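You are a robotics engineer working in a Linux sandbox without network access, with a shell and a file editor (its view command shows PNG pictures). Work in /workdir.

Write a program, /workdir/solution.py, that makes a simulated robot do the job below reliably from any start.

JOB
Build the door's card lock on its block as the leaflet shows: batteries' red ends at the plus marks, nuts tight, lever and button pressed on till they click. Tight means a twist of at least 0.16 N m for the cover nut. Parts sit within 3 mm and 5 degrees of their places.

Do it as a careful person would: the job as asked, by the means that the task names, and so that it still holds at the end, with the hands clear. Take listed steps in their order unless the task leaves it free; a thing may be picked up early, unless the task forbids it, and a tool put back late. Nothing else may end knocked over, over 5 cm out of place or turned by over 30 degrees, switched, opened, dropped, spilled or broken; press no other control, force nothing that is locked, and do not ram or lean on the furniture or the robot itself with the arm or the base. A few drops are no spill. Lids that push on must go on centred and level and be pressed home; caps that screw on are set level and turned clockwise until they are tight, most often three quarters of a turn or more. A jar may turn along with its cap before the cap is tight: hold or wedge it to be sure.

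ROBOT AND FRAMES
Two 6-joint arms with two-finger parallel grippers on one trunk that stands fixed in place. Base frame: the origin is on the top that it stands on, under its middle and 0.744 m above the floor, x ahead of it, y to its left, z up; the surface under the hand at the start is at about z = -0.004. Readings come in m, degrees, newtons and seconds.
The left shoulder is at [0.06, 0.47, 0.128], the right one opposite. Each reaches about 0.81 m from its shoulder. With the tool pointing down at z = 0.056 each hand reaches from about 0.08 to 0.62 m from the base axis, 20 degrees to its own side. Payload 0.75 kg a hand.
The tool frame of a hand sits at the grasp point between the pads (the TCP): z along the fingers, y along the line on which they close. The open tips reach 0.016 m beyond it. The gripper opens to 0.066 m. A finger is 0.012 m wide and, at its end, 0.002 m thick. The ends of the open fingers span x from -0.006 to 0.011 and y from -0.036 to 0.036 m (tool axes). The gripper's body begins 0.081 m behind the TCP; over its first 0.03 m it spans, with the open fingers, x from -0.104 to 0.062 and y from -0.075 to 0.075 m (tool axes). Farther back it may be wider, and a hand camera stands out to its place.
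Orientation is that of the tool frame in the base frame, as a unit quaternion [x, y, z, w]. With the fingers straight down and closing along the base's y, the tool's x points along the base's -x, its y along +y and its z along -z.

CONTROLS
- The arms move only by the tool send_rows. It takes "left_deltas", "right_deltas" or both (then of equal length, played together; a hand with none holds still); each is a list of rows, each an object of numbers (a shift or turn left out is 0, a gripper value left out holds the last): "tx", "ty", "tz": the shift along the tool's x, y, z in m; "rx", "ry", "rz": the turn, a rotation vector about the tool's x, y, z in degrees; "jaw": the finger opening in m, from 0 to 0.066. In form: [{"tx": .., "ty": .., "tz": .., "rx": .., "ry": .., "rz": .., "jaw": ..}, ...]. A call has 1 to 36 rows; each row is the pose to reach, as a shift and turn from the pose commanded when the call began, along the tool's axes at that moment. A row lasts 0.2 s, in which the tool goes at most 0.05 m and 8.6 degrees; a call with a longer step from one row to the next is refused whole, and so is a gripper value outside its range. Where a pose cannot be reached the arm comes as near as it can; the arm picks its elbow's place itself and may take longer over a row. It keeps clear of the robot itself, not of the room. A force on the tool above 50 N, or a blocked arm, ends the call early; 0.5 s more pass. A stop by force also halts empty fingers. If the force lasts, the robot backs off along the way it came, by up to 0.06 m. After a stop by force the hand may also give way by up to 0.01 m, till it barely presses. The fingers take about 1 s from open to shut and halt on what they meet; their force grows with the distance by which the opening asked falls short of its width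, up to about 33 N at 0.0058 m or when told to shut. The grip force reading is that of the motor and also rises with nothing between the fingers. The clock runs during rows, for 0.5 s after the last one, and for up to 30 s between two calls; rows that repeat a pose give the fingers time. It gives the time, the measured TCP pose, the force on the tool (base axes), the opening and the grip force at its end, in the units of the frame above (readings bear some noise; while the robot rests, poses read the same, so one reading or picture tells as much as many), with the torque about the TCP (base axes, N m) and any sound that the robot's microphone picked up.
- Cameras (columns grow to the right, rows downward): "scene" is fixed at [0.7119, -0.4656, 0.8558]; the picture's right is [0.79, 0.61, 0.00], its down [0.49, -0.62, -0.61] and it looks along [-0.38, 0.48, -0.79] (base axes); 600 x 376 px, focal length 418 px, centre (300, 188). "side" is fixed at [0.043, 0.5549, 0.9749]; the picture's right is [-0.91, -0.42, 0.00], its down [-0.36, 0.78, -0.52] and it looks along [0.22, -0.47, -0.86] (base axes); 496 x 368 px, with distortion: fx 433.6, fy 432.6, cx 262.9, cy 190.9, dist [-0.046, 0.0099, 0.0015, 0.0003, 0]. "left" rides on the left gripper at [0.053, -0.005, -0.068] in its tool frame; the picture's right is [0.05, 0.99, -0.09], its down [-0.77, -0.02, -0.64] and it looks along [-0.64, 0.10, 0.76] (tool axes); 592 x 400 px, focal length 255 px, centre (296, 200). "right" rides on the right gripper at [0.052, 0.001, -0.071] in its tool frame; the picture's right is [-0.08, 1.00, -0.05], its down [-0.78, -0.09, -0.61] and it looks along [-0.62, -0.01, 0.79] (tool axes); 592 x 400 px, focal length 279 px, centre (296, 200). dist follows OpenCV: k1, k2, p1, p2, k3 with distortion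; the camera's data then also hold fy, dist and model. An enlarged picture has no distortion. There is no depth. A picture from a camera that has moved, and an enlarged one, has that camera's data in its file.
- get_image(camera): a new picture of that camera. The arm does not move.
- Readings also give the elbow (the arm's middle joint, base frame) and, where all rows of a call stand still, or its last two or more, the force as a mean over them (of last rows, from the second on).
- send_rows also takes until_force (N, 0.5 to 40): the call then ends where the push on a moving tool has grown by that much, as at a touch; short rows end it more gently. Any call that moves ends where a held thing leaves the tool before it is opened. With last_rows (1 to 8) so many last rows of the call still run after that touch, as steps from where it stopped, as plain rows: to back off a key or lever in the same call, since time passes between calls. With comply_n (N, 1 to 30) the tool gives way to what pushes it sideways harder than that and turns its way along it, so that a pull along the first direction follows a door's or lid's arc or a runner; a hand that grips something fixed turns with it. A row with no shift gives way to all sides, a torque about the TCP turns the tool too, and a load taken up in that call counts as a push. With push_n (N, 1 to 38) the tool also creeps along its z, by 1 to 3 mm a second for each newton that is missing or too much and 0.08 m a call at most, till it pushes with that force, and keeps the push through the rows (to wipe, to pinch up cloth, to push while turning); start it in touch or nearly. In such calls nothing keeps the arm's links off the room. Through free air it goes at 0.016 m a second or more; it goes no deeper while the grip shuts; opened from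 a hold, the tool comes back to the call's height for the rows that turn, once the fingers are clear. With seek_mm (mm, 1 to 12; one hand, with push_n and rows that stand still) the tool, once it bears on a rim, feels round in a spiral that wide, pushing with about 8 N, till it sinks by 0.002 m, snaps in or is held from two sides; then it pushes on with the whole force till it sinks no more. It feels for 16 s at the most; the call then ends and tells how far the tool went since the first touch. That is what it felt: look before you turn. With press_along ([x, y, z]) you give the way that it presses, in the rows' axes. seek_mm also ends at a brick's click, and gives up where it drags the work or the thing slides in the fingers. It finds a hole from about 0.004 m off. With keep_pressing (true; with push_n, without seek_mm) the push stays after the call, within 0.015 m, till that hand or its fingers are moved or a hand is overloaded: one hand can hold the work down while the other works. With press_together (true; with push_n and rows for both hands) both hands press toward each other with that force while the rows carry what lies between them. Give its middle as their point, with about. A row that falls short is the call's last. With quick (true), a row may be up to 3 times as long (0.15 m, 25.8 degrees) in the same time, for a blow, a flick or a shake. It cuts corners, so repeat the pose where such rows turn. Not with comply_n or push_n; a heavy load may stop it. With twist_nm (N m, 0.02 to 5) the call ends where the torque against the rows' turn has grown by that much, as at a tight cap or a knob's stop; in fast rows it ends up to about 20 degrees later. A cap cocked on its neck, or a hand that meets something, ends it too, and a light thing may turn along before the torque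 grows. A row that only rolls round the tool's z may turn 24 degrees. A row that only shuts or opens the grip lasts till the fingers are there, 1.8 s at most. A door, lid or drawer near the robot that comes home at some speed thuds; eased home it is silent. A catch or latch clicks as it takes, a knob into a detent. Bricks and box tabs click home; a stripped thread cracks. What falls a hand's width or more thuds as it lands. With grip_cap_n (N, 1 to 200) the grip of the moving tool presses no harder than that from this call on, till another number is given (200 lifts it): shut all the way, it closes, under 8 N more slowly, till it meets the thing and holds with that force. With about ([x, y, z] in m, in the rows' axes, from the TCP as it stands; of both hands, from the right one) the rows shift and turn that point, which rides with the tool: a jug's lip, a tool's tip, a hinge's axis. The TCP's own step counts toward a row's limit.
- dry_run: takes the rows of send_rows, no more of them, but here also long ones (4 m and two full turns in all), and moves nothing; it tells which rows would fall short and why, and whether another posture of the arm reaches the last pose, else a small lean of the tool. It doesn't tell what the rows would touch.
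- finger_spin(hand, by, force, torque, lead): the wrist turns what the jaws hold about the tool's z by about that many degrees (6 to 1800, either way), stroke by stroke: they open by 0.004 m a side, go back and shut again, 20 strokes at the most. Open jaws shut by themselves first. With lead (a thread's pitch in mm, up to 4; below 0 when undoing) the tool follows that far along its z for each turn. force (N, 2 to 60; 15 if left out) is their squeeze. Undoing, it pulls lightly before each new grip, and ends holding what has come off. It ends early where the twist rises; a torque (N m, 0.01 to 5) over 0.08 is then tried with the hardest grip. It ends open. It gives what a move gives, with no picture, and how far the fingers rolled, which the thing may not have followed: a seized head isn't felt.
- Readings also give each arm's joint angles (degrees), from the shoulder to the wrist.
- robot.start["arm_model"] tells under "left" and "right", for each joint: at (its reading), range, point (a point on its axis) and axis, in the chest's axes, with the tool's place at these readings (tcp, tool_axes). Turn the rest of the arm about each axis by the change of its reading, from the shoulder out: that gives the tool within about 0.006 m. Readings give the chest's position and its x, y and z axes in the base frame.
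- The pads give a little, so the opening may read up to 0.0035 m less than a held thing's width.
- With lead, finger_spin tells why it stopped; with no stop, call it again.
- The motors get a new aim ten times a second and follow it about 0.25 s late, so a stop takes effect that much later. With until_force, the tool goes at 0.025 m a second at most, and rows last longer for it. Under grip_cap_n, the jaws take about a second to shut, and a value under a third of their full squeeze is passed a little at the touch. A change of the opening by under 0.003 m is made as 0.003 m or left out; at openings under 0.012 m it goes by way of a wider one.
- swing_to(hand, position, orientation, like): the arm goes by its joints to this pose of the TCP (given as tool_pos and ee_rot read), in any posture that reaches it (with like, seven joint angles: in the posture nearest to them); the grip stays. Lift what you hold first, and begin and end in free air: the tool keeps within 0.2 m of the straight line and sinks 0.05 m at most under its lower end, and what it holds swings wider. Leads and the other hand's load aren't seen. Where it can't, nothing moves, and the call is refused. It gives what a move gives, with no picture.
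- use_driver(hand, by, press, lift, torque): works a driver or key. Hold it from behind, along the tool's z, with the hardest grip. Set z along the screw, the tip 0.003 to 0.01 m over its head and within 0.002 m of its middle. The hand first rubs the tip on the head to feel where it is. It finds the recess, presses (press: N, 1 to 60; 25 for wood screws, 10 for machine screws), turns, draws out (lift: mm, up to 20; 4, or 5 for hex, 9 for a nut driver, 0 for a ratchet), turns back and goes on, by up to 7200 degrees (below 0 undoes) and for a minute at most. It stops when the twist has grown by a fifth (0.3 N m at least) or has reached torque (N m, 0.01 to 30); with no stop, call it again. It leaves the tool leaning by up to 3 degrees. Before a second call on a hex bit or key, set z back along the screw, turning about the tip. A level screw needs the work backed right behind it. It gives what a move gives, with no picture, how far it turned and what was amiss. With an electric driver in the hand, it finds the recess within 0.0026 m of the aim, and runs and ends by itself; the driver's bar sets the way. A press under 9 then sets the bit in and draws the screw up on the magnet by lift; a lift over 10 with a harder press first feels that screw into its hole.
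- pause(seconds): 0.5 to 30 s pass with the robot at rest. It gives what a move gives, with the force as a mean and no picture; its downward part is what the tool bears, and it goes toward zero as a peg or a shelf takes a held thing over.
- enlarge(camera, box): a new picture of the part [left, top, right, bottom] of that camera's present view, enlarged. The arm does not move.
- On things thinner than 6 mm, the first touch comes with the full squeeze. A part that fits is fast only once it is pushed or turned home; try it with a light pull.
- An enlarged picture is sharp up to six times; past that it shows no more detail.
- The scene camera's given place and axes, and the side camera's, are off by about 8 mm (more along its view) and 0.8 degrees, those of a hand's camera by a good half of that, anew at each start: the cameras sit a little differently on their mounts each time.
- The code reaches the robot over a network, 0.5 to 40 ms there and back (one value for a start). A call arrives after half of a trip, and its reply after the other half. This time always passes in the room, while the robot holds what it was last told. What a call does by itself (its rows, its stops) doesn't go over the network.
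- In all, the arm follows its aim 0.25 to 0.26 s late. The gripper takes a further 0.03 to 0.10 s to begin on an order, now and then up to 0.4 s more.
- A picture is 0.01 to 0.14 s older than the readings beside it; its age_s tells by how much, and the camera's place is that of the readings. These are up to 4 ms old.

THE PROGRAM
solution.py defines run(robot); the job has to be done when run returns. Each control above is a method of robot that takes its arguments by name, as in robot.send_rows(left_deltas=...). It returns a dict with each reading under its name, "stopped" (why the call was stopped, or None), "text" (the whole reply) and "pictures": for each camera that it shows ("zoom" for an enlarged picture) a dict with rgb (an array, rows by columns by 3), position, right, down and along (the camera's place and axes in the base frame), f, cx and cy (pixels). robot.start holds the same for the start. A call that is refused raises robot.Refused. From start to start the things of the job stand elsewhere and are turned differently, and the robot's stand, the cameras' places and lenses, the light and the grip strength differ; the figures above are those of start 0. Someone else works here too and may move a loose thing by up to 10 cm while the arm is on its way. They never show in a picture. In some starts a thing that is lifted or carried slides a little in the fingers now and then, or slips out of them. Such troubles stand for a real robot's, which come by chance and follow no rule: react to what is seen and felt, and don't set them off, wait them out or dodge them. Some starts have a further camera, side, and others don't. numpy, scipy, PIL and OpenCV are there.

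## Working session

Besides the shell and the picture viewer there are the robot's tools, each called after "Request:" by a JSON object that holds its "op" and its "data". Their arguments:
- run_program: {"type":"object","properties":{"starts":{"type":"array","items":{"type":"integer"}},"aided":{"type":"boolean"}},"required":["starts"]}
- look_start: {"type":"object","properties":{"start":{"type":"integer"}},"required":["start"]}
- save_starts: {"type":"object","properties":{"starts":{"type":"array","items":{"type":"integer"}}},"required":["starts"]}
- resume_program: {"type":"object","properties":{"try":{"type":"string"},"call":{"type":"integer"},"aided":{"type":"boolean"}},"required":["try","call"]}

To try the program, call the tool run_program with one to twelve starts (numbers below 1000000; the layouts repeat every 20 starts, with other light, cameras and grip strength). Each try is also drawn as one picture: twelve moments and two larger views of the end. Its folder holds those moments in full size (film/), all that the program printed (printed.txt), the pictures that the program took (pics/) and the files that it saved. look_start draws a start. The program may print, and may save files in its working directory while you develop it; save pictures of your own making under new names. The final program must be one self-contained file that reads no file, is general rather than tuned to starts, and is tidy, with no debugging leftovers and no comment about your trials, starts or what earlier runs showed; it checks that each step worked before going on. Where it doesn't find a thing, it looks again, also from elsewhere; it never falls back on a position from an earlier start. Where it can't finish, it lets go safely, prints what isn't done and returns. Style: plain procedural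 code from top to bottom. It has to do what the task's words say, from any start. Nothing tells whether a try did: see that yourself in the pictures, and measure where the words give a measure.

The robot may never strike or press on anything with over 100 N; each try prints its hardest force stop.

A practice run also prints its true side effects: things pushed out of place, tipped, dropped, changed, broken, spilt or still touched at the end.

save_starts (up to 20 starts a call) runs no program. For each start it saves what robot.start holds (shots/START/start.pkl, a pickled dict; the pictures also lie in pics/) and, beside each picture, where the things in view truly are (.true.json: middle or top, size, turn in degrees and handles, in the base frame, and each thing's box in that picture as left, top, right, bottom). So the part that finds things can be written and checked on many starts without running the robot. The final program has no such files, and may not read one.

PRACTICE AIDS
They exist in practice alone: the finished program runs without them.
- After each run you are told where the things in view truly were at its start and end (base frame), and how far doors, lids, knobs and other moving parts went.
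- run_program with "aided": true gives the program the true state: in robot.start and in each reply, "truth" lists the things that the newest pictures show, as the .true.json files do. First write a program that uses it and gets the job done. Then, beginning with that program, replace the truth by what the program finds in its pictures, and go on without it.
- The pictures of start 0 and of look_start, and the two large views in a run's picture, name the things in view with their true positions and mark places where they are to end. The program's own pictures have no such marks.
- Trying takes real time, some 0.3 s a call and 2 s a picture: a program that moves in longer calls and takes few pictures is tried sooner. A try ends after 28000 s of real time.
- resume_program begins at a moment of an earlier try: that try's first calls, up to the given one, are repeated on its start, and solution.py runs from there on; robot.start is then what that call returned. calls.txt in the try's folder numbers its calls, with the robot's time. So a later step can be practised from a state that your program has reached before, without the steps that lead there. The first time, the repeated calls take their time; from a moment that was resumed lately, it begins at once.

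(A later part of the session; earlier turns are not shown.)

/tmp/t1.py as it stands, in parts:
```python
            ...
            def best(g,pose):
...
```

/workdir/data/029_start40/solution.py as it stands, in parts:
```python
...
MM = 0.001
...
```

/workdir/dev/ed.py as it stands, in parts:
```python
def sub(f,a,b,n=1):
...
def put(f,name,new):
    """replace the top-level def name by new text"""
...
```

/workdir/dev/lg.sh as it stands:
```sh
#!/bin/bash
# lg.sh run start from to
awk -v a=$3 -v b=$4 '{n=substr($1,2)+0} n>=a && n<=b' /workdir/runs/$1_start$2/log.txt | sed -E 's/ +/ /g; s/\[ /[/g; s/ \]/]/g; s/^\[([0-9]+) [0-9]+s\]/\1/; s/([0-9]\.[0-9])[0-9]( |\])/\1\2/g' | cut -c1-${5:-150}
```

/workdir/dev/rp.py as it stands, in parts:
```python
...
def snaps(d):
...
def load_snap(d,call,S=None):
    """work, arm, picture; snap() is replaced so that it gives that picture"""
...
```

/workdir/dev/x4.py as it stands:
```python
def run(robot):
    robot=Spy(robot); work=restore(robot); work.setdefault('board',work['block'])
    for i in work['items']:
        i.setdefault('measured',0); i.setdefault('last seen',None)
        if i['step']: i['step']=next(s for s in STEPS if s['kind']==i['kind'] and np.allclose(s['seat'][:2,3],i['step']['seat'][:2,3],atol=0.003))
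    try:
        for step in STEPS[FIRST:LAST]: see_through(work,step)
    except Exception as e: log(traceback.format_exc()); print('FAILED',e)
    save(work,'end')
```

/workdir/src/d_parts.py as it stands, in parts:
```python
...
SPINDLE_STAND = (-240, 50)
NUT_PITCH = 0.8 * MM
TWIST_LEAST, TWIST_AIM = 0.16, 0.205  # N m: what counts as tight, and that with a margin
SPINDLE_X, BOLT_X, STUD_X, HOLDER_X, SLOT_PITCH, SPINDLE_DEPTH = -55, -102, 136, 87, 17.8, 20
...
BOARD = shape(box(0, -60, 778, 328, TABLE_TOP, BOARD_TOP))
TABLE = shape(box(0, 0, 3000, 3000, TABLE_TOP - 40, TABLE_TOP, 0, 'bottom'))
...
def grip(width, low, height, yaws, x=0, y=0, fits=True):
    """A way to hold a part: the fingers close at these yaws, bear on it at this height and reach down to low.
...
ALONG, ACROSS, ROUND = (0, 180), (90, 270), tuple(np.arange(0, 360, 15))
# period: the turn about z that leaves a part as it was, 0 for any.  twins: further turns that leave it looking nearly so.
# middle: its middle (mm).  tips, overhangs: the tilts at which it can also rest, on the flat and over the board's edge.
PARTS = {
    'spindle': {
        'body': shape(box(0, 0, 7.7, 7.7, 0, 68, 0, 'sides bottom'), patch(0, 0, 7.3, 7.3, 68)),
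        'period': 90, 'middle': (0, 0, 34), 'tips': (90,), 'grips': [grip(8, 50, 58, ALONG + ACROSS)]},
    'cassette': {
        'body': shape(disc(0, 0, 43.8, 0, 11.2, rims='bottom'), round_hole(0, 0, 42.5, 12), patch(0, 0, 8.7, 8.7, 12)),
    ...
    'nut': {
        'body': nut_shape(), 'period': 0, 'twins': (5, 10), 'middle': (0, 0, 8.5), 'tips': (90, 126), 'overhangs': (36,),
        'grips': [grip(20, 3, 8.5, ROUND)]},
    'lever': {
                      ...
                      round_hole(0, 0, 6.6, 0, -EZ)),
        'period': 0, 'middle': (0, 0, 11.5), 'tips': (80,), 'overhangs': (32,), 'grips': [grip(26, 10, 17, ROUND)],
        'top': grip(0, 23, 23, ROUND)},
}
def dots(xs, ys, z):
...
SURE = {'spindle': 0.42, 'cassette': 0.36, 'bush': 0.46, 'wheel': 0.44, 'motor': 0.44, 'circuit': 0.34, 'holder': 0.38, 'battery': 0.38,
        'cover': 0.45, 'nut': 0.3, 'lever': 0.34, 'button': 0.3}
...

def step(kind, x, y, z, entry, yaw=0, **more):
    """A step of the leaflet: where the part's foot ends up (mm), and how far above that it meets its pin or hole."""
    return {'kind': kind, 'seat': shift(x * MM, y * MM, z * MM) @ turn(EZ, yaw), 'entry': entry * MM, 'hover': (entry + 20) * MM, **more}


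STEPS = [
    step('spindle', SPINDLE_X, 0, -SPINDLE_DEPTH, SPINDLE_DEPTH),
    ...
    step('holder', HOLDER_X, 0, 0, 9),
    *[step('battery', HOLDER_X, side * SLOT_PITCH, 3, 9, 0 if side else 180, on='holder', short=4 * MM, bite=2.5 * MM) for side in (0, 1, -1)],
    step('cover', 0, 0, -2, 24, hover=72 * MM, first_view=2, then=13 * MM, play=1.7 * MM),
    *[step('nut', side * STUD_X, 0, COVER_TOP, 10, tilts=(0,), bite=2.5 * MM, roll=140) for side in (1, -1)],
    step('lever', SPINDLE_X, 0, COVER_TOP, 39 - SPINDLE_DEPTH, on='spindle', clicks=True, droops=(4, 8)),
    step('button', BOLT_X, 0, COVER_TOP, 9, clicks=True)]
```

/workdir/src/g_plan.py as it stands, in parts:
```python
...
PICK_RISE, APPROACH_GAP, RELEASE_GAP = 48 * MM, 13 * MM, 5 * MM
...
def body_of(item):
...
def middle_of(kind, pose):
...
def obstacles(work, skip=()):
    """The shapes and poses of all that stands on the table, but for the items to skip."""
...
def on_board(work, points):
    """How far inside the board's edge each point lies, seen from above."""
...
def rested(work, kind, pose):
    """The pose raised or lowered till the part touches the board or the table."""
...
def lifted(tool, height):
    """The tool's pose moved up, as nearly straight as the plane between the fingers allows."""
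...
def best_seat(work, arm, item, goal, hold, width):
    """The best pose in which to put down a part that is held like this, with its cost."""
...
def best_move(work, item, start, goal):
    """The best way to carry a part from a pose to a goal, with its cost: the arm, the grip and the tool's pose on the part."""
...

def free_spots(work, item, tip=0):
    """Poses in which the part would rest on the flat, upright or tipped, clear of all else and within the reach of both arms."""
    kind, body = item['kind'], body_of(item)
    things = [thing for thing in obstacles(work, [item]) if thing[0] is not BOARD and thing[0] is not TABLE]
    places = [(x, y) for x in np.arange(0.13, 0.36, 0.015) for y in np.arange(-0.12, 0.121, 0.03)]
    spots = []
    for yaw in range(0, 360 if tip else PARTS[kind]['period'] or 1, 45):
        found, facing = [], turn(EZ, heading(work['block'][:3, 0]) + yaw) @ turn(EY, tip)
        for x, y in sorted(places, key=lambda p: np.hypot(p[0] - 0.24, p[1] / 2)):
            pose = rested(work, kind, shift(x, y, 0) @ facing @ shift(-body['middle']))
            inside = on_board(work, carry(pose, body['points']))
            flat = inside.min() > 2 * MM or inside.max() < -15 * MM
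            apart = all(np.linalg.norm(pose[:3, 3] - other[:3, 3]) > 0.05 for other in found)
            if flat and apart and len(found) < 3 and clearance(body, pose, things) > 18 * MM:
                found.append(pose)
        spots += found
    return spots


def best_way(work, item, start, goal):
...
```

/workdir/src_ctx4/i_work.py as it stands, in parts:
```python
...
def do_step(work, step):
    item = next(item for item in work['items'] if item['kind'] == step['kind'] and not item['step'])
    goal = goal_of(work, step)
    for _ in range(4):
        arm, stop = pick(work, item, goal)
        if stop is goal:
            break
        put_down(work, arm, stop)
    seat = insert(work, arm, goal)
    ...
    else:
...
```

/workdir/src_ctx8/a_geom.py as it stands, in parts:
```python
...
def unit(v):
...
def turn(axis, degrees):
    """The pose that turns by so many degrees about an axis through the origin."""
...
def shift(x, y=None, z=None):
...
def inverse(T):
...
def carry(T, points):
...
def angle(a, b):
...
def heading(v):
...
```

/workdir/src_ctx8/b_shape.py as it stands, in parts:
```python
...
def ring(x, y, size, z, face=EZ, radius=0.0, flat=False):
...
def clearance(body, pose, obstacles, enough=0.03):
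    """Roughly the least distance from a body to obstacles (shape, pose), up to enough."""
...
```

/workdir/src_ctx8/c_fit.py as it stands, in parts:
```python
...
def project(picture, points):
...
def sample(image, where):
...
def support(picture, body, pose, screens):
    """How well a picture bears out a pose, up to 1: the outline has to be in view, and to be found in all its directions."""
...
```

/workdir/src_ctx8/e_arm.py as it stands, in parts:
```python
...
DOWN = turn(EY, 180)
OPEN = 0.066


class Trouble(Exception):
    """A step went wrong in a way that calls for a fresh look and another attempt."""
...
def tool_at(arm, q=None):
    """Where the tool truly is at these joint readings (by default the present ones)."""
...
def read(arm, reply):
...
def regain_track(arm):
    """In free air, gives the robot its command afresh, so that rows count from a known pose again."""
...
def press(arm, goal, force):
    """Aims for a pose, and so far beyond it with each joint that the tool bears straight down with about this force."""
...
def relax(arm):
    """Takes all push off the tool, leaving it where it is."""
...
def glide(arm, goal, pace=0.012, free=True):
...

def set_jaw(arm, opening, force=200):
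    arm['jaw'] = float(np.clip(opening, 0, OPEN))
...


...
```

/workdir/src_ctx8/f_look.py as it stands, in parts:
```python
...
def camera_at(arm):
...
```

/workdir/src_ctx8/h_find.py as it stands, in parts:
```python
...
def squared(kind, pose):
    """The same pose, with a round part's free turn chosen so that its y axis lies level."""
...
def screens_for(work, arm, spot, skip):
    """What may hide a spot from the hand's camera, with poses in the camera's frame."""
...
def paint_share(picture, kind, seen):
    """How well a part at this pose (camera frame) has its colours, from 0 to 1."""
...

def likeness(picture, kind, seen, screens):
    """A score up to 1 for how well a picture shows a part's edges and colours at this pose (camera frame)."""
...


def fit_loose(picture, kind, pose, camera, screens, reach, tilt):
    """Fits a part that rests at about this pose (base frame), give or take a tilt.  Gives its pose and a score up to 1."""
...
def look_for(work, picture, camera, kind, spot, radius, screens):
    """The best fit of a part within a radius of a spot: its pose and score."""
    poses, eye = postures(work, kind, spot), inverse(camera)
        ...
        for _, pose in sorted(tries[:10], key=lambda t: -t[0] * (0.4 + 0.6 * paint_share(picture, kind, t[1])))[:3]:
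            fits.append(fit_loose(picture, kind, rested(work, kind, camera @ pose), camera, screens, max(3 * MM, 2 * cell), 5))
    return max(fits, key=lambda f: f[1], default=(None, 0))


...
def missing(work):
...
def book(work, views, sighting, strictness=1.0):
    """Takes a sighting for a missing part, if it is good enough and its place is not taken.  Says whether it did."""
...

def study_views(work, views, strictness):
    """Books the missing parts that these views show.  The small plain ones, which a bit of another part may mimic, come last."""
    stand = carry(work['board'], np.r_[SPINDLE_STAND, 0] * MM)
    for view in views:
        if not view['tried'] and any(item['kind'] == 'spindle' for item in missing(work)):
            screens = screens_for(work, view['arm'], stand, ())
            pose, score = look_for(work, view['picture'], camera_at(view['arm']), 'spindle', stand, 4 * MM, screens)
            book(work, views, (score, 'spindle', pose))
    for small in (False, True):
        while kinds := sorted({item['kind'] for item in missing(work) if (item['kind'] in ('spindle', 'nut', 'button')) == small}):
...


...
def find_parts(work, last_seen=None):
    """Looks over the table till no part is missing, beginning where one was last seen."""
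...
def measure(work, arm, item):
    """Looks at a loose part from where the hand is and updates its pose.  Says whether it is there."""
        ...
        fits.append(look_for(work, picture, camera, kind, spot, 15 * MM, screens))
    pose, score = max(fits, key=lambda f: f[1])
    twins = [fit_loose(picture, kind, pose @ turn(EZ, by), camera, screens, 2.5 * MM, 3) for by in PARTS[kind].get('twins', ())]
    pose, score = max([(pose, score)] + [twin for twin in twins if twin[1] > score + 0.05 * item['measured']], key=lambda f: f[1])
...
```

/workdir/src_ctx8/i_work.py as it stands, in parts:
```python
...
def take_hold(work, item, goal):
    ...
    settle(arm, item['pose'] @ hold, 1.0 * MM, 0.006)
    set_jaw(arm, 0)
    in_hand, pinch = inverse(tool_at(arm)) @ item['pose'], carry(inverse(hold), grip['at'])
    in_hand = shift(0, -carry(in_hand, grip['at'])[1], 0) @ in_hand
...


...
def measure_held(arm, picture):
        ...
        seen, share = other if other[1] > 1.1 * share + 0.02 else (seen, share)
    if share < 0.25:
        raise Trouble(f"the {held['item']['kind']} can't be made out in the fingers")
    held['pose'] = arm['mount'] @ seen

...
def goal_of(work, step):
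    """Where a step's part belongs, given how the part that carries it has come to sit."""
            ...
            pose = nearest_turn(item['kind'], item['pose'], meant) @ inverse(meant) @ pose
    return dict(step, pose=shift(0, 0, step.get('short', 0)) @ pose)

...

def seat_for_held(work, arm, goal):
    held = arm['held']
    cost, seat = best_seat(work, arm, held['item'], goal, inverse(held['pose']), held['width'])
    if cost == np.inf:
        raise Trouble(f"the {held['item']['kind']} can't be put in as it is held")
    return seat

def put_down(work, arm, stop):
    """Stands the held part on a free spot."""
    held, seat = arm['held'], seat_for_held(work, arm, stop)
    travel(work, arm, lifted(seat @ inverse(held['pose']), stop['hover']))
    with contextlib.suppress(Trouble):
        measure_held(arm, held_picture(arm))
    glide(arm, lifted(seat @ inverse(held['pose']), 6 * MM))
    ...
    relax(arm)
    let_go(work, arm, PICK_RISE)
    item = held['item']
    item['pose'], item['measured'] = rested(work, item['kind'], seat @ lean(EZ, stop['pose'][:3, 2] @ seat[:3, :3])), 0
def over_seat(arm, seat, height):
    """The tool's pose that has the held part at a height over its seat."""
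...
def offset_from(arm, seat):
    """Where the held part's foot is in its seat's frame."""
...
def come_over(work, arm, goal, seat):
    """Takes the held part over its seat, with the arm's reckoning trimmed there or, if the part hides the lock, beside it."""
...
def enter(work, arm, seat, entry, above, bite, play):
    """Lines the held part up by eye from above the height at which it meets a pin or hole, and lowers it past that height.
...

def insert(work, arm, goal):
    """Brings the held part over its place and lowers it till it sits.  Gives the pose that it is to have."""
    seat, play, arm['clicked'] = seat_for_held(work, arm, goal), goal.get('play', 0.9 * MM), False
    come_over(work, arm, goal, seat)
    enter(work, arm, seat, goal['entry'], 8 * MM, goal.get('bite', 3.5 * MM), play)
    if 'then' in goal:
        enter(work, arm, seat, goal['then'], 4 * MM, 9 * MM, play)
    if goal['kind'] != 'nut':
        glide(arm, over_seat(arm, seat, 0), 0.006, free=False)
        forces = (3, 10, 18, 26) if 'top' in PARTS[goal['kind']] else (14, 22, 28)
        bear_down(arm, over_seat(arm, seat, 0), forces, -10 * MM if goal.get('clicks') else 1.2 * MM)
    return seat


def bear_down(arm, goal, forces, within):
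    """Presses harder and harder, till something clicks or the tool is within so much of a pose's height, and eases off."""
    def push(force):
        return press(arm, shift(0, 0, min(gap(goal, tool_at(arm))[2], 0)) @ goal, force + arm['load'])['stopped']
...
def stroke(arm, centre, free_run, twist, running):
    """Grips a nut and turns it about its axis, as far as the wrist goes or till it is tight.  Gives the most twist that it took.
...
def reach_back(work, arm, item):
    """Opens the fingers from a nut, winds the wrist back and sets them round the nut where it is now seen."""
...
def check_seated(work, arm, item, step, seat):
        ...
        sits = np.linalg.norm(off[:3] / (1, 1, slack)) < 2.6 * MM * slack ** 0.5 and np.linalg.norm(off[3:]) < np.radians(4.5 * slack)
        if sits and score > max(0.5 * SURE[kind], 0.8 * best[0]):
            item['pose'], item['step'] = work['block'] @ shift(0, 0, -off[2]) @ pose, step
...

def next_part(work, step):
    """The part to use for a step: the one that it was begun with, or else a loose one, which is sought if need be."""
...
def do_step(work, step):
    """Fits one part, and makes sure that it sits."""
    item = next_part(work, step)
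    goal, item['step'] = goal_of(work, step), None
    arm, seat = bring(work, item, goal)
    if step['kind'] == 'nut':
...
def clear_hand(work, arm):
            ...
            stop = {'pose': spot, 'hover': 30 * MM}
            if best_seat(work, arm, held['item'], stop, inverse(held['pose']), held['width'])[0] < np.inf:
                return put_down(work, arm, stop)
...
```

```bash
cd /workdir && cat > /tmp/e3.py <<'E'
exec(open('/workdir/dev/ed.py').read())
# spindle search
sub('h_find.py',"""    stand = carry(work['board'], np.r_[SPINDLE_STAND, 0] * MM)
    for view in views:
        if not view['tried'] and any(item['kind'] == 'spindle' for item in missing(work)):
            screens = screens_for(work, view['arm'], stand, ())
            pose, score = look_for(work, view['picture'], camera_at(view['arm']), 'spindle', stand, 4 * MM, screens)
            book(work, views, (score, 'spindle', pose))
""","""    if any(item['kind'] == 'spindle' for item in missing(work)):
        pose, score = max((look_by_stand(work, view) for view in views if not view['tried']), key=lambda f: f[1], default=(None, 0))
        book(work, views, (score, 'spindle', pose))
""")
sub('h_find.py',"def study_views(",'''def look_by_stand(work, view):
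    """The best fit of the spindle in its stand or beside it: its pose and score."""
    spots = carry(work['board'], dots((0, -21, 21), (0, -21, 21), 0) + np.r_[SPINDLE_STAND, 0] * MM)
    camera, screens = camera_at(view['arm']), screens_for(work, view['arm'], spots[0], ())
    fits = [look_for(work, view['picture'], camera, 'spindle', spot, (12 if beside else 4) * MM, screens) for beside, spot in enumerate(spots)]
    return max(fits, key=lambda f: f[1])


def study_views(''')
sub('i_work.py',"0.8 * best[0]","0.6 * best[0]")
sub('i_work.py',"    if share < 0.25:\n","    if share < 0.5 * SURE[held['item']['kind']]:\n")
# tolerance for the part as it is held
put('i_work.py','seat_for_held','''
def seat_for_held(work, arm, goal):
    """The pose in which to put down the held part, or None.  The fingers may come a little nearer to things than was planned."""
    held = arm['held']
    return best_seat(work, arm, held['item'], goal, inverse(held['pose']) @ shift(0, 0, -2 * MM), held['width'] - 2 * MM)[1]
''')
sub('i_work.py',"""    held, seat = arm['held'], seat_for_held(work, arm, stop)
""","""    held, seat = arm['held'], seat_for_held(work, arm, stop)
    if seat is None:
        raise Trouble(f"the {held['item']['kind']} can't be put down as it is held")
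""")
sub('i_work.py',"            if best_seat(work, arm, held['item'], stop, inverse(held['pose']), held['width'])[0] < np.inf:","            if seat_for_held(work, arm, stop) is not None:")
put('i_work.py','insert','''
def insert(work, arm, goal):
    """Brings the held part over its place and lowers it till it sits.  Gives the pose that it is to have."""
    held, leaning, play, arm['clicked'] = arm['held'], seat_for_held(work, arm, goal), goal.get('play', 0.9 * MM), False
    if leaning is None:
        raise Trouble(f"the {goal['kind']} can't be put in as it is held")
    seat = squared(goal['kind'], leaning)
    held['pose'] = held['pose'] @ inverse(leaning) @ seat
    come_over(work, arm, goal, seat)
    enter(work, arm, seat, goal['entry'], 8 * MM, goal.get('bite', 3.5 * MM), play)
    if 'then' in goal:
        enter(work, arm, seat, goal['then'], 4 * MM, 9 * MM, play)
    if goal['forces']:
        glide(arm, over_seat(arm, seat, 0), 0.006, free=False)
        bear_down(arm, over_seat(arm, seat, 0), goal['forces'], -10 * MM if goal.get('clicks') else 1.2 * MM)
    return seat
''')
sub('i_work.py',"""    return dict(step, pose=shift(0, 0, step.get('short', 0)) @ pose)""","""    middle = middle_of(step['kind'], pose)
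    return dict(step, pose=shift(middle + step.get('short', 0) * EZ) @ turn(work['block'][:3, 0], step.get('lean', 0)) @ shift(-middle) @ pose)""")
put('d_parts.py','step','''
def step(kind, x, y, z, entry, yaw=0, **more):
    """A step of the leaflet: where the part's foot ends up (mm), how far above that it meets its pin or hole, and how hard it is pressed."""
    return {'kind': kind, 'seat': shift(x * MM, y * MM, z * MM) @ turn(EZ, yaw), 'entry': entry * MM, 'hover': (entry + 20) * MM,
            'forces': (14, 22, 28), **more}
''')
sub('d_parts.py',"""    *[step('battery', HOLDER_X, side * SLOT_PITCH, 3, 9, 0 if side else 180, on='holder', short=4 * MM, bite=2.5 * MM) for side in (0, 1, -1)],
""","""    # A battery is let go short of its seat, with the hand leaning away from its neighbour, so that no finger is wedged between them.
    *[step('battery', HOLDER_X, side * SLOT_PITCH, 3, 7.5, 0 if side else 180, on='holder', short=5.5 * MM, lean=10, bite=2.5 * MM,
           tilts=range(-32, 33, 8), forces=(3, 10, 14)) for side in (1, 0, -1)],
""")
sub('d_parts.py',"bite=2.5 * MM, roll=140)","bite=2.5 * MM, roll=140, forces=())")
sub('d_parts.py',"clicks=True, droops=(4, 8))","clicks=True, droops=(4, 8), forces=(3, 10, 18, 26))")
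sub('d_parts.py',"COVER_TOP, 9, clicks=True)","COVER_TOP, 9, clicks=True, forces=(3, 10, 18, 26))")
# light grip for relays, wait on release
sub('i_work.py',"""    set_jaw(arm, 0)
    in_hand, pinch""","""    set_jaw(arm, 0, FULL_GRIP if stop is goal or 'weight' in PARTS[kind] else LIGHT_GRIP)
    in_hand, pinch""")
sub('e_arm.py',"def set_jaw(arm, opening, force=200):","def set_jaw(arm, opening, force=FULL_GRIP):")
sub('e_arm.py',"OPEN = 0.066\n","OPEN, FULL_GRIP, LIGHT_GRIP = 0.066, 200, 12\n")
put('i_work.py','let_go','''
def let_go(work, arm, height, wait=0):
    """Opens the fingers a little and takes the hand up.  It may first wait just above, so that a part that clings to a pad drops gently."""
    held = arm['held']
    held['item']['pose'], arm['held'], arm['load'] = tool_at(arm) @ held['pose'], None, 0
    set_jaw(arm, held['width'] + RELEASE_GAP)
    start = tool_at(arm)
    glide(arm, lifted(start, (6 if wait else 14) * MM), 0.005, free=False)
    if wait:
        arm['robot'].pause(seconds=wait)
    glide(arm, lifted(start, height), 0.008)
''')
sub('i_work.py',"    let_go(work, arm, PICK_RISE)\n","    let_go(work, arm, PICK_RISE, 4)\n")
# nut start
put('i_work.py','tighten','''
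def try_thread(arm):
    """Makes sure by a light pull that the held nut has caught its thread."""
    low, arm['load'] = tool_at(arm), 0
    press(arm, low, -5)
    if gap(low, tool_at(arm))[2] > 2.5 * MM:
        raise Trouble('the nut has not caught its thread')
    arm['held'] = None
    relax(arm)


def tighten(work, arm, seat):
    """Screws the held nut down its stud till it is tight, at first under a light push, and takes the hand off it."""
    item, running, twists = arm['held']['item'], [0.04, 0.05], [0]
    pose, arm['load'] = seat @ shift(offset_from(arm, seat)), -3
    for _ in range(15):
        height = pose[2, 3] - seat[2, 3]
        twists.append(stroke(arm, pose[:3, 3], height / NUT_PITCH * 360, twists[-1], running))
        if arm['held']:
            pose = seat @ shift(offset_from(arm, seat))
            try_thread(arm)
        else:
            pose = shift(0, 0, -np.clip(height, 0, 0.8 * NUT_PITCH)) @ pose
        item['pose'] = pose
        if twists[-1] >= TWIST_AIM or sum(twist > TWIST_LEAST for twist in twists) == 3:
            set_jaw(arm, OPEN)
            glide(arm, lifted(tool_at(arm), 40 * MM), 0.008, free=False)
            return
        reach_back(work, arm, item)
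        pose = item['pose']
    raise Trouble("the nut won't get tight")
''')
put('i_work.py','next_part','''
def next_part(work, step, goal):
    """The part to use for a step: the one that it was begun with, or else the handiest loose one, from the right.  Lost ones are sought."""
    items = [item for item in work['items'] if item['kind'] == step['kind'] and (item['step'] is None or item['step'] is step)]
    lost = next((item for item in items if item['pose'] is None), None)
    if lost:
        find_parts(work, lost['last seen'])
    items = [item for item in items if item['pose'] is not None]
    if not items:
        raise Trouble(f"no {step['kind']} was found")
    return min(items, key=lambda item: (np.linalg.norm(gap(item['pose'], goal['pose'])[:3]) > 40 * MM,
                                        best_move(work, item, item['pose'], goal)[0] > 9, item['pose'][1, 3]))
''')
sub('i_work.py',"""    item = next_part(work, step)
    goal, item['step'] = goal_of(work, step), None
""","""    goal = goal_of(work, step)
    item = next_part(work, step, goal)
    item['step'] = None
""")
put('g_plan.py','free_spots','''
def free_spots(work, item, tip=0):
    """Poses in which the part would rest on the flat, upright or tipped, clear of all else: a few between the arms and one before each."""
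    kind, body = item['kind'], body_of(item)
    things = [thing for thing in obstacles(work, [item]) if thing[0] is not BOARD and thing[0] is not TABLE]
    places = sorted(((x, y) for x in np.arange(0.13, 0.36, 0.015) for y in np.arange(-0.12, 0.121, 0.03)), key=lambda p: np.hypot(p[0] - 0.24, p[1] / 2))
    spots = []
    for ahead, aside, count in ((0, 0, 3), (0.08, 0.26, 1), (0.08, -0.26, 1)):
        for yaw in range(0, 360 if tip else PARTS[kind]['period'] or 1, 45):
            found, facing = [], turn(EZ, heading(work['block'][:3, 0]) + yaw) @ turn(EY, tip)
            for x, y in places:
                if len(found) < count and all(np.linalg.norm((x + ahead, y + aside) - carry(other, body['middle'])[:2]) > 0.05 for other in found):
                    pose = rested(work, kind, shift(x + ahead, y + aside, 0) @ facing @ shift(-body['middle']))
                    inside = on_board(work, carry(pose, body['points']))
                    if (inside.min() > 2 * MM or inside.max() < -15 * MM) and clearance(body, pose, things) > 18 * MM:
                        found.append(pose)
            spots += found
    return spots
''')
# which end of a nut or button is which
sub('d_parts.py',"'middle': (0, 0, 8.5), 'tips': (90, 126), 'overhangs': (36,),\n        'grips'","'middle': (0, 0, 8.5), 'tips': (90, 126, 180), 'overhangs': (36,),\n        'socket': (5.6, 14.2), 'grips'")
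sub('d_parts.py',"'tips': (80,), 'overhangs': (32,), 'grips': [grip(26, 10, 17, ROUND)],\n        'top'","'tips': (80, 180), 'overhangs': (32,), 'socket': (6.6, 23),\n        'grips': [grip(26, 10, 17, ROUND)], 'top'")
sub('d_parts.py',"on the flat and over the board's edge.\n","on the flat and over the board's edge.\n# socket: the size of a blind hole in its foot, and the height of the opposite face.  top: where it is pressed home.\n")
put('h_find.py','likeness','''
def socket_share(picture, kind, seen):
    """How well the end that faces the camera bears out which way round a part with a blind hole is, from 0 to 1."""
    facing = seen[:3, 2] @ unit(seen[:3, 3])
    if 'socket' not in PARTS[kind] or abs(facing) < 0.25:
        return 1.0
    size, height = PARTS[kind]['socket']
    circle = ring(0, 0, size, 0 if facing > 0 else height)[:, :3]
    inner, outer = sample(picture['tones'], project(picture, carry(seen, [circle * (by, by, 1) for by in (0.55, 1.6)]))).sum(2)
    hole = np.clip((np.mean(inner < 0.6 * outer) - 0.4) / 0.3, 0, 1)
    return hole if facing > 0 else 1 - hole


def likeness(picture, kind, seen, screens):
    """A score up to 1 for how well a picture shows a part's edges, colours and ends at this pose (camera frame)."""
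    looks = min(paint_share(picture, kind, seen), socket_share(picture, kind, seen))
    return support(picture, PARTS[kind]['body'], seen, screens) * (0.4 + 0.6 * looks)
''')
sub('h_find.py',"""    pose, score = max(fits, key=lambda f: f[1])
    twins =""","""    if 'socket' in PARTS[kind]:
        flipped = [pose @ shift(0, 0, PARTS[kind]['socket'][1] * MM) @ turn(EY, 180) for pose, score in fits if score]
        fits += [fit_loose(picture, kind, rested(work, kind, pose), camera, screens, 2.5 * MM, 3) for pose in flipped]
    pose, score = max(fits, key=lambda f: f[1] and f[1] * (0.8 if angle(f[0][:3, 2], item['pose'][:3, 2]) > 120 else 1))
    twins =""")
E
python3 /tmp/e3.py && cat > /tmp/t4.py <<'E'
exec(open('/workdir/dev/rp.py').read())
for d in sys.argv[1:]:
    S=snaps(d); s=''
    for kind in('nut','button'):
      for f in sorted(glob.glob(d+f'/o*_m_{kind}.jpg')):
        call=int(f.split('/')[-1][1:5])
        if call not in S: continue
        try: work,arm,pic=load_snap(d,call,S)
        except IndexError: continue
        c=[i for i in work['items'] if i['kind']==kind and i['pose'] is not None]
        item=min(c,key=lambda i:np.linalg.norm(i['pose'][:3,3]-tool_at(arm)[:3,3])); p=item['pose']; ok=measure(work,arm,item)
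        seen=inverse(camera_at(arm))@item['pose']; facing=seen[:3,2]@unit(seen[:3,3]); size,height=PARTS[kind]['socket']
        circle = ring(0, 0, size, 0 if facing > 0 else height)[:, :3]
        inner, outer = sample(pic['tones'], project(pic, carry(seen, [circle * (by, by, 1) for by in (0.55, 1.6)]))).sum(2)
        s+=' | %s%d %s%.2f t%.0f%s f%.1f dark%.1f'%(kind[0],call,'' if ok else 'NO ',item['measured'],angle(item['pose'][:3,2],EZ),' FLIP' if angle(p[:3,2],item['pose'][:3,2])>120 else '',facing,np.mean(inner<0.6*outer))
    if s: print(d[-2:],s,flush=True)
E
python3 /tmp/t4.py runs/032_start6[012] runs/033_start{68,70,71,72,73,74,75}
```

```text
60  | n415 0.67 t0 f-0.9 dark0.2 | n417 0.67 t0 f-0.9 dark0.1 | n591 0.39 t90 f-0.2 dark0.0 | n593 0.50 t84 f-0.3 dark0.0 | n609 0.29 t0 f-1.0 dark0.5 | n611 0.24 t0 f-0.9 dark0.6 | n663 0.76 t0 f-0.9 dark0.2 | n665 0.75 t1 f-0.9 dark0.1
61  | n447 0.65 t0 f-1.0 dark0.2 | n449 0.58 t0 f-0.9 dark0.2 | n583 0.40 t1 f-0.9 dark0.6 | n585 0.55 t1 f-0.9 dark0.5 | n651 0.68 t0 f-1.0 dark0.2 | n653 0.60 t0 f-0.9 dark0.4 | n737 NO 0.60 t0 f-1.0 dark0.0
62  | n473 0.69 t0 f-0.9 dark0.2 | n475 0.69 t0 f-0.9 dark0.1
68  | n397 0.49 t0 f-1.0 dark0.5 | n399 0.53 t0 f-0.9 dark0.4 | n535 0.54 t0 f-1.0 dark0.5 | n537 0.55 t0 f-0.9 dark0.4 | n555 0.64 t0 f-0.9 dark0.2 | n557 0.61 t0 f-0.9 dark0.1 | b695 0.60 t0 f-1.0 dark0.0 | b697 0.60 t0 f-0.9 dark0.1 | b714 0.53 t0 f-0.9 dark0.0 | b716 0.45 t0 f-0.9 dark0.0
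70  | n376 0.65 t0 f-0.9 dark0.2 | n378 0.63 t0 f-0.9 dark0.2 | n487 0.62 t0 f-0.9 dark0.2 | n489 0.50 t0 f-0.9 dark0.4 | n507 0.69 t0 f-0.9 dark0.2 | n509 0.63 t0 f-0.9 dark0.2 | b653 0.58 t0 f-0.9 dark0.0 | b655 0.59 t0 f-0.9 dark0.1 | b671 0.68 t0 f-0.9 dark0.0 | b673 0.66 t0 f-0.9 dark0.0
71  | n396 0.64 t0 f-0.9 dark0.2 | n398 0.55 t0 f-0.9 dark0.3 | n421 NO 0.55 t0 f-0.9 dark0.0 | n476 NO 0.00 t88 f-0.8 dark0.0 | n533 0.30 t90 f-0.0 dark0.0 | n535 0.35 t126 f-0.0 dark0.0 | n537 0.28 t127 f-0.0 dark0.0 | n539 0.22 t90 f0.0 dark0.0
72  | n543 0.65 t0 f-0.9 dark0.2 | n545 0.67 t0 f-0.9 dark0.1 | n561 0.63 t0 f-0.9 dark0.5 | n563 0.67 t0 f-0.9 dark0.2 | n663 0.71 t0 f-0.9 dark0.2 | n665 0.70 t0 f-0.9 dark0.1 | n681 0.69 t0 f-0.9 dark0.2 | n683 0.68 t0 f-0.9 dark0.2 | b830 0.58 t0 f-0.9 dark0.0 | b832 0.43 t0 f-0.8 dark0.0
73  | n385 0.71 t0 f-1.0 dark0.2 | n387 0.65 t0 f-0.9 dark0.3 | n516 0.59 t0 f-1.0 dark0.5 | n518 0.63 t0 f-0.9 dark0.3 | n537 NO 0.00 t0 f-0.9 dark0.0 | n544 0.40 t87 FLIP f0.0 dark0.3 | n547 0.43 t84 FLIP f-0.5 dark0.0 | n549 0.49 t87 f-0.9 dark0.0 | n551 0.45 t84 FLIP f-0.5 dark0.0 | n553 0.42 t84 FLIP f-0.5 dark0.0 | n569 0.46 t90 FLIP f0.0 dark0.1 | n572 0.51 t87 f-0.8 dark0.0 | n574 0.57 t87 f-0.9 dark0.0 | n579 0.52 t87 FLIP f-0.0 dark0.2 | n581 0.59 t87 FLIP f-0.0 dark0.2 | n598 0.46 t180 FLIP f0.9 dark1.0 | n600 0.41 t180 FLIP f0.9 dark1.0 | n620 0.47 t180 FLIP f0.9 dark1.0 | n622 0.47 t180 FLIP f0.9 dark1.0
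74  | n378 0.57 t0 FLIP f-0.8 dark0.1 | n380 0.63 t0 f-0.9 dark0.0 | n382 0.64 t0 f-0.9 dark0.0 | n504 0.64 t0 f-0.9 dark0.2 | n506 0.60 t0 f-0.9 dark0.4 | n522 0.69 t0 f-1.0 dark0.2 | n524 0.70 t0 f-0.9 dark0.2 | b667 0.66 t0 f-0.8 dark0.0 | b669 0.62 t0 f-0.7 dark0.0
75  | n492 0.70 t0 f-0.9 dark0.2 | n494 0.66 t0 f-0.9 dark0.1 | n599 0.66 t0 f-1.0 dark0.3 | n601 0.64 t0 f-0.9 dark0.2 | n620 0.62 t0 f-0.9 dark0.2 | n622 0.70 t0 f-0.9 dark0.0 | b759 0.69 t0 f-1.0 dark0.0 | b761 0.61 t0 f-1.0 dark0.0
```

```bash
cd /workdir && cat > /tmp/e4.py <<'E'
exec(open('/workdir/dev/ed.py').read())
sub('h_find.py',"(np.mean(inner < 0.6 * outer) - 0.4) / 0.3","(np.mean(inner < 0.6 * outer) - 0.6) / 0.25")
sub('h_find.py',"""max(3 * MM, 2 * cell), 5))
    return max(fits, key=lambda f: f[1], default=(None, 0))""","""max(3 * MM, 2 * cell), 5))
    return max(fits, key=lambda f: f[1] * (1 if f[0][2, 2] > 0.7 else 0.88), default=(None, 0))""")
sub('h_find.py','''"""The best fit of a part within a radius of a spot: its pose and score."""''','''"""The best fit of a part within a radius of a spot, rather upright than tipped: its pose and score."""''')
sub('/workdir/dev/x4.py',"    try:\n        for step","""    if globals().get('RESYNC'):
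        for a in work['arms'].values(): read(a,robot.start); a['parked']=False; a['jaw']=a['opening']; regain_track(a)
    try:
        for step""")
E
python3 /tmp/e4.py; cat > /tmp/t5.py <<'E'
exec(open('/workdir/dev/rp.py').read())
w=snaps('runs/033_start73')[537]['work']; w['calls']=534; pickle.dump(w,open('data/s73_534.pkl','wb'))
E
python3 /tmp/t5.py; python3 dev/pl.py runs/032_start63 runs/033_start66 runs/033_start72 runs/033_start77; python3 dev/build.py dev/hooks.py dev/x4.py data/s73_534.pkl FIRST=12 LAST=13 ATTEMPTS=3 RESYNC=1
```

```text
63 spin:NONE[203.   0.] cass:L0 bush:L0 whee:L0 moto:L0 circ:L1 hold:R0 batt:R0 batt:R2 batt:R1 cove:L1 nut:R0 nut:R0L0 leve:L1 butt:R0L0 27s
66 spin:L0 cass:L0 bush:L0 whee:L0 moto:L0 circ:L1 hold:R0 batt:R0 batt:R0 batt:R0 cove:L1 nut:R0 nut:R0L0 leve:L0 butt:R8 5s
72 spindle:absent cass:L0 bush:R1 whee:L0 moto:L1 circ:L1 hold:R0 batt:R0 batt:R2 batt:R3 cove:R0 nut:L0R0 nut:R0L0 leve:L2 butt:R1 14s
77 spin:L0 cass:L0 bush:L0 whee:L0 moto:R0 circ:L2 hold:R0 batt:R0 batt:R0 batt:R2eR0 cove:R1 nut:R0 nut:R0L0 leve:L1 butt:R4 38s
2200 lines
```

Request:
{"op": "resume_program", "data": {"try": "033_start73", "call": 534}}

```text
start 73: the program ran to its end; ended at 1231 s after 133 calls; force stops 0; side effects: none; picture: runs/037_start73/film.png
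truly, at the start (base frame, m): square spindle middle [0.501, 0.265, 0.043], turned -169.0 degrees; spring cassette middle [0.273, 0.42, 0.015], turned 1.0 degrees; clutch wheel middle [0.453, 0.289, 0.015], turned 86.0 degrees; bolt bush middle [0.483, 0.404, 0.016], turned -114.0 degrees; lock motor middle [0.547, 0.274, 0.02], turned 100.0 degrees; reader circuit middle [0.348, 0.428, 0.018], turned 21.0 degrees; battery holder middle [0.432, -0.335, 0.017], turned -163.0 degrees; lock battery middle [0.334, -0.215, 0.016], turned -173.0 degrees; lock battery middle [0.193, -0.134, 0.016], turned 170.0 degrees; lock battery middle [0.241, -0.183, 0.016], turned 85.0 degrees; lock cover middle [0.23, 0.044, 0.03], turned -100.0 degrees; cover nut middle [0.254, -0.241, 0.018], turned -90.0 degrees; cover nut middle [0.285, -0.275, 0.018], turned -106.0 degrees; bolt button middle [0.337, -0.32, 0.021], turned 169.0 degrees; lock lever middle [0.262, 0.331, 0.022], turned 96.0 degrees; lock block middle [0.424, 0.032, 0.052], turned -97.0 degrees
truly, at the end (base frame, m): square spindle middle [0.429, 0.088, 0.069], turned -8.0 degrees; bolt bush middle [0.434, 0.134, 0.062], turned 145.0 degrees; lock cover middle [0.424, 0.032, 0.074], turned -96.0 degrees; cover nut middle [0.438, 0.168, 0.093], turned 140.0 degrees; cover nut middle [0.409, -0.103, 0.093], turned -23.0 degrees; bolt button middle [0.337, -0.32, 0.021], turned 169.0 degrees; lock lever middle [0.262, 0.331, 0.022], turned 96.0 degrees; lock block middle [0.424, 0.033, 0.052], turned -96.0 degrees; door lock work board middle [0.365, 0.039, 0.015], turned -97.0 degrees; card lock leaflet middle [0.639, 0.008, 0.131], turned -96.0 degrees; dispenser work board middle [0.562, 0.314, -0.162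], turned -97.0 degrees
Once more: the nut is not where it was.
```

```bash
cd /workdir; dev/lg.sh 037 73 0 2000 170 | grep -v "glide\|travel\|relax\|twist" | head -70
```

```text
536 STEP 12 nut cpu 0
536 plan nut left w 20.0 tilt 0 direct q [70. 36. 76. 0. 68. 76.] cpu 0.1
539 measure nut False share 0.0 moved [0. 0. 0. 0. 0. 0.] tilt 0.0 rest 0.0
539 TROUBLE the nut is not where it was ['do_step', 'bring', 'take_hold']
541 feel err [-0.4 0.9 -3.6 0.6 0.2 0.1] F [-0.1 -1.3 -4.7] z 116.4
541 STEP 12 nut cpu 1
544 FOUND 1 views cpu 1 nut 0.3 [284 25 18] t88
544 plan nut left w 20.0 tilt 48 ('via', array([0.24, 0. , 0.0])) q [80. 39. 79. -41. 73. -67.] cpu 3.1
546 measure nut True share 0.3 moved [-0.6 0.6 -0.7 0.6 -1.7 1.0] tilt 89.6 rest -1.0
548 measure nut True share 0.3 moved [-0.0 -0.3 0.3 -0. 0.0 -1.5] tilt 89.6 rest -0.6
554 feel err [-0.3 1.1 -3.1 0.4 0.2 -0.4] F [0.5 -0.3 -5.1] z 33.8
556 held share 0.28/0.3 open 18.8 moved [-0.1 -0.1 -2.5 0.8 -8.5 -0.9]
558 held share 0.35/0.4 open 18.8 moved [0.0 0.1 -0.1 0.2 0.1 0.3]
560 feel err [1.0 -0.8 4.4 -0.3 -0.3 0.2] F [-1.5 0.4 7.2] z 29.0
563 feel err [0.9 0.3 -0.7 0.4 -0.2 -0.0] F [0.1 1.2 -4.9] z 34.4
565 plan nut left w 20.0 tilt 0 direct q [70. 35. 77. 0. 67. -148.] cpu 0.0
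568 measure nut True share 0.3 moved [3.3 -0.5 0.4 -0.0 -0.0 0.] tilt 0.0 rest 0.5
570 measure nut True share 0.5 moved [-0.1 -0.3 0.0 0.0 0. 0.] tilt 0.0 rest 0.5
573 feel err [-0.1 -0.4 -1.6 0.1 0.0 0.3] F [1. -2. -5.8] z 37.4
575 held share 0.29/0.3 open 17.8 moved [-0.2 0.0 -0.4 0.2 -0.2 0.0]
577 held share 0.34/0.3 open 17.8 moved [-0.1 0.0 0.1 -0.1 0.0 0.1]
577 lock share 0.70/0.7 trim [0.1 -0.9 0.8 0.3 -0.0 -0.0]
579 held share 0.33/0.3 open 17.8 moved [-0.0 -0.0 0.0 0.0 -0.0 -0.1]
579 lock share 0.71/0.0 trim [-0.0 -0.1 0.1 0.0 -0. 0.0]
582 feel err [-0.1 0.0 1.2 0.0 0.2 0.1] F [1.2 -0.4 4.7] z 106.6
585 PRESS -5 err [0. 0.1 0.2 0.0 -0.0 -0.0] F [-2.6 1.9 -14.3]
586 stroke end q6 -161 nut in tool [2.3 0.1 18.1] open 17.8 F [6.4 -4.8 -0.1] [-0.0]
591 nut share 0.6 [-135.5 -0.1 34.]
594 stroke end q6 -161 nut in tool [1.8 0.2 21.2] open 18.4 F [11. -8.9 1.] [0.0 -0.0]
599 nut share 0.3 [-135.7 -0.0 33.1]
602 stroke end q6 -161 nut in tool [1.7 0.1 20.3] open 18.8 F [6. -4.9 -4.3] [0.0 0.0]
608 nut share 0.7 [-135.8 -0.0 32.4]
612 stroke end q6 -161 nut in tool [4.0 0.0 18.8] open 18.6 F [7.1 -5.6 -0.4] [0.0 0. 0.0]
620 nut share 0.6 [-135.7 -0.9 31.6]
624 stroke end q6 -161 nut in tool [4.4 -0.0 18.9] open 18.0 F [13.7 -13.1 0.4] [0.0 0.0 0.0]
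630 nut share 0.3 [-135.6 -0.9 31.0]
635 stroke end q6 -161 nut in tool [1.9 0.2 19.4] open 18.2 F [10.8 -8. -0.3] [0.0 0.0 0. 0.0]
640 nut share 0.6 [-135.4 -1.1 30.0]
651 stroke end q6 -161 nut in tool [3.0 0.6 18.8] open 18.6 F [10.8 -9.2 0.6] [0.0 0.0 -0.0 -0.0 0.0 0.0 0. 0. 0.0 0.0]
656 nut share 0.6 [-135.8 -1.1 29.4]
666 feel err [-0.3 0.0 0.0 -0.1 -0.2 -0.0] F [0.5 -0.5 -4.9] z 143.6
667 lock share 0.70/0.7 trim [1.1 0.0 -0.6 -0.0 0.0 -0.0]
667 SEATED nut share 0.80/0.8 score 0.7 off [0.0 -0.1 -0.0 0.0 -0.0 -0.] False
```

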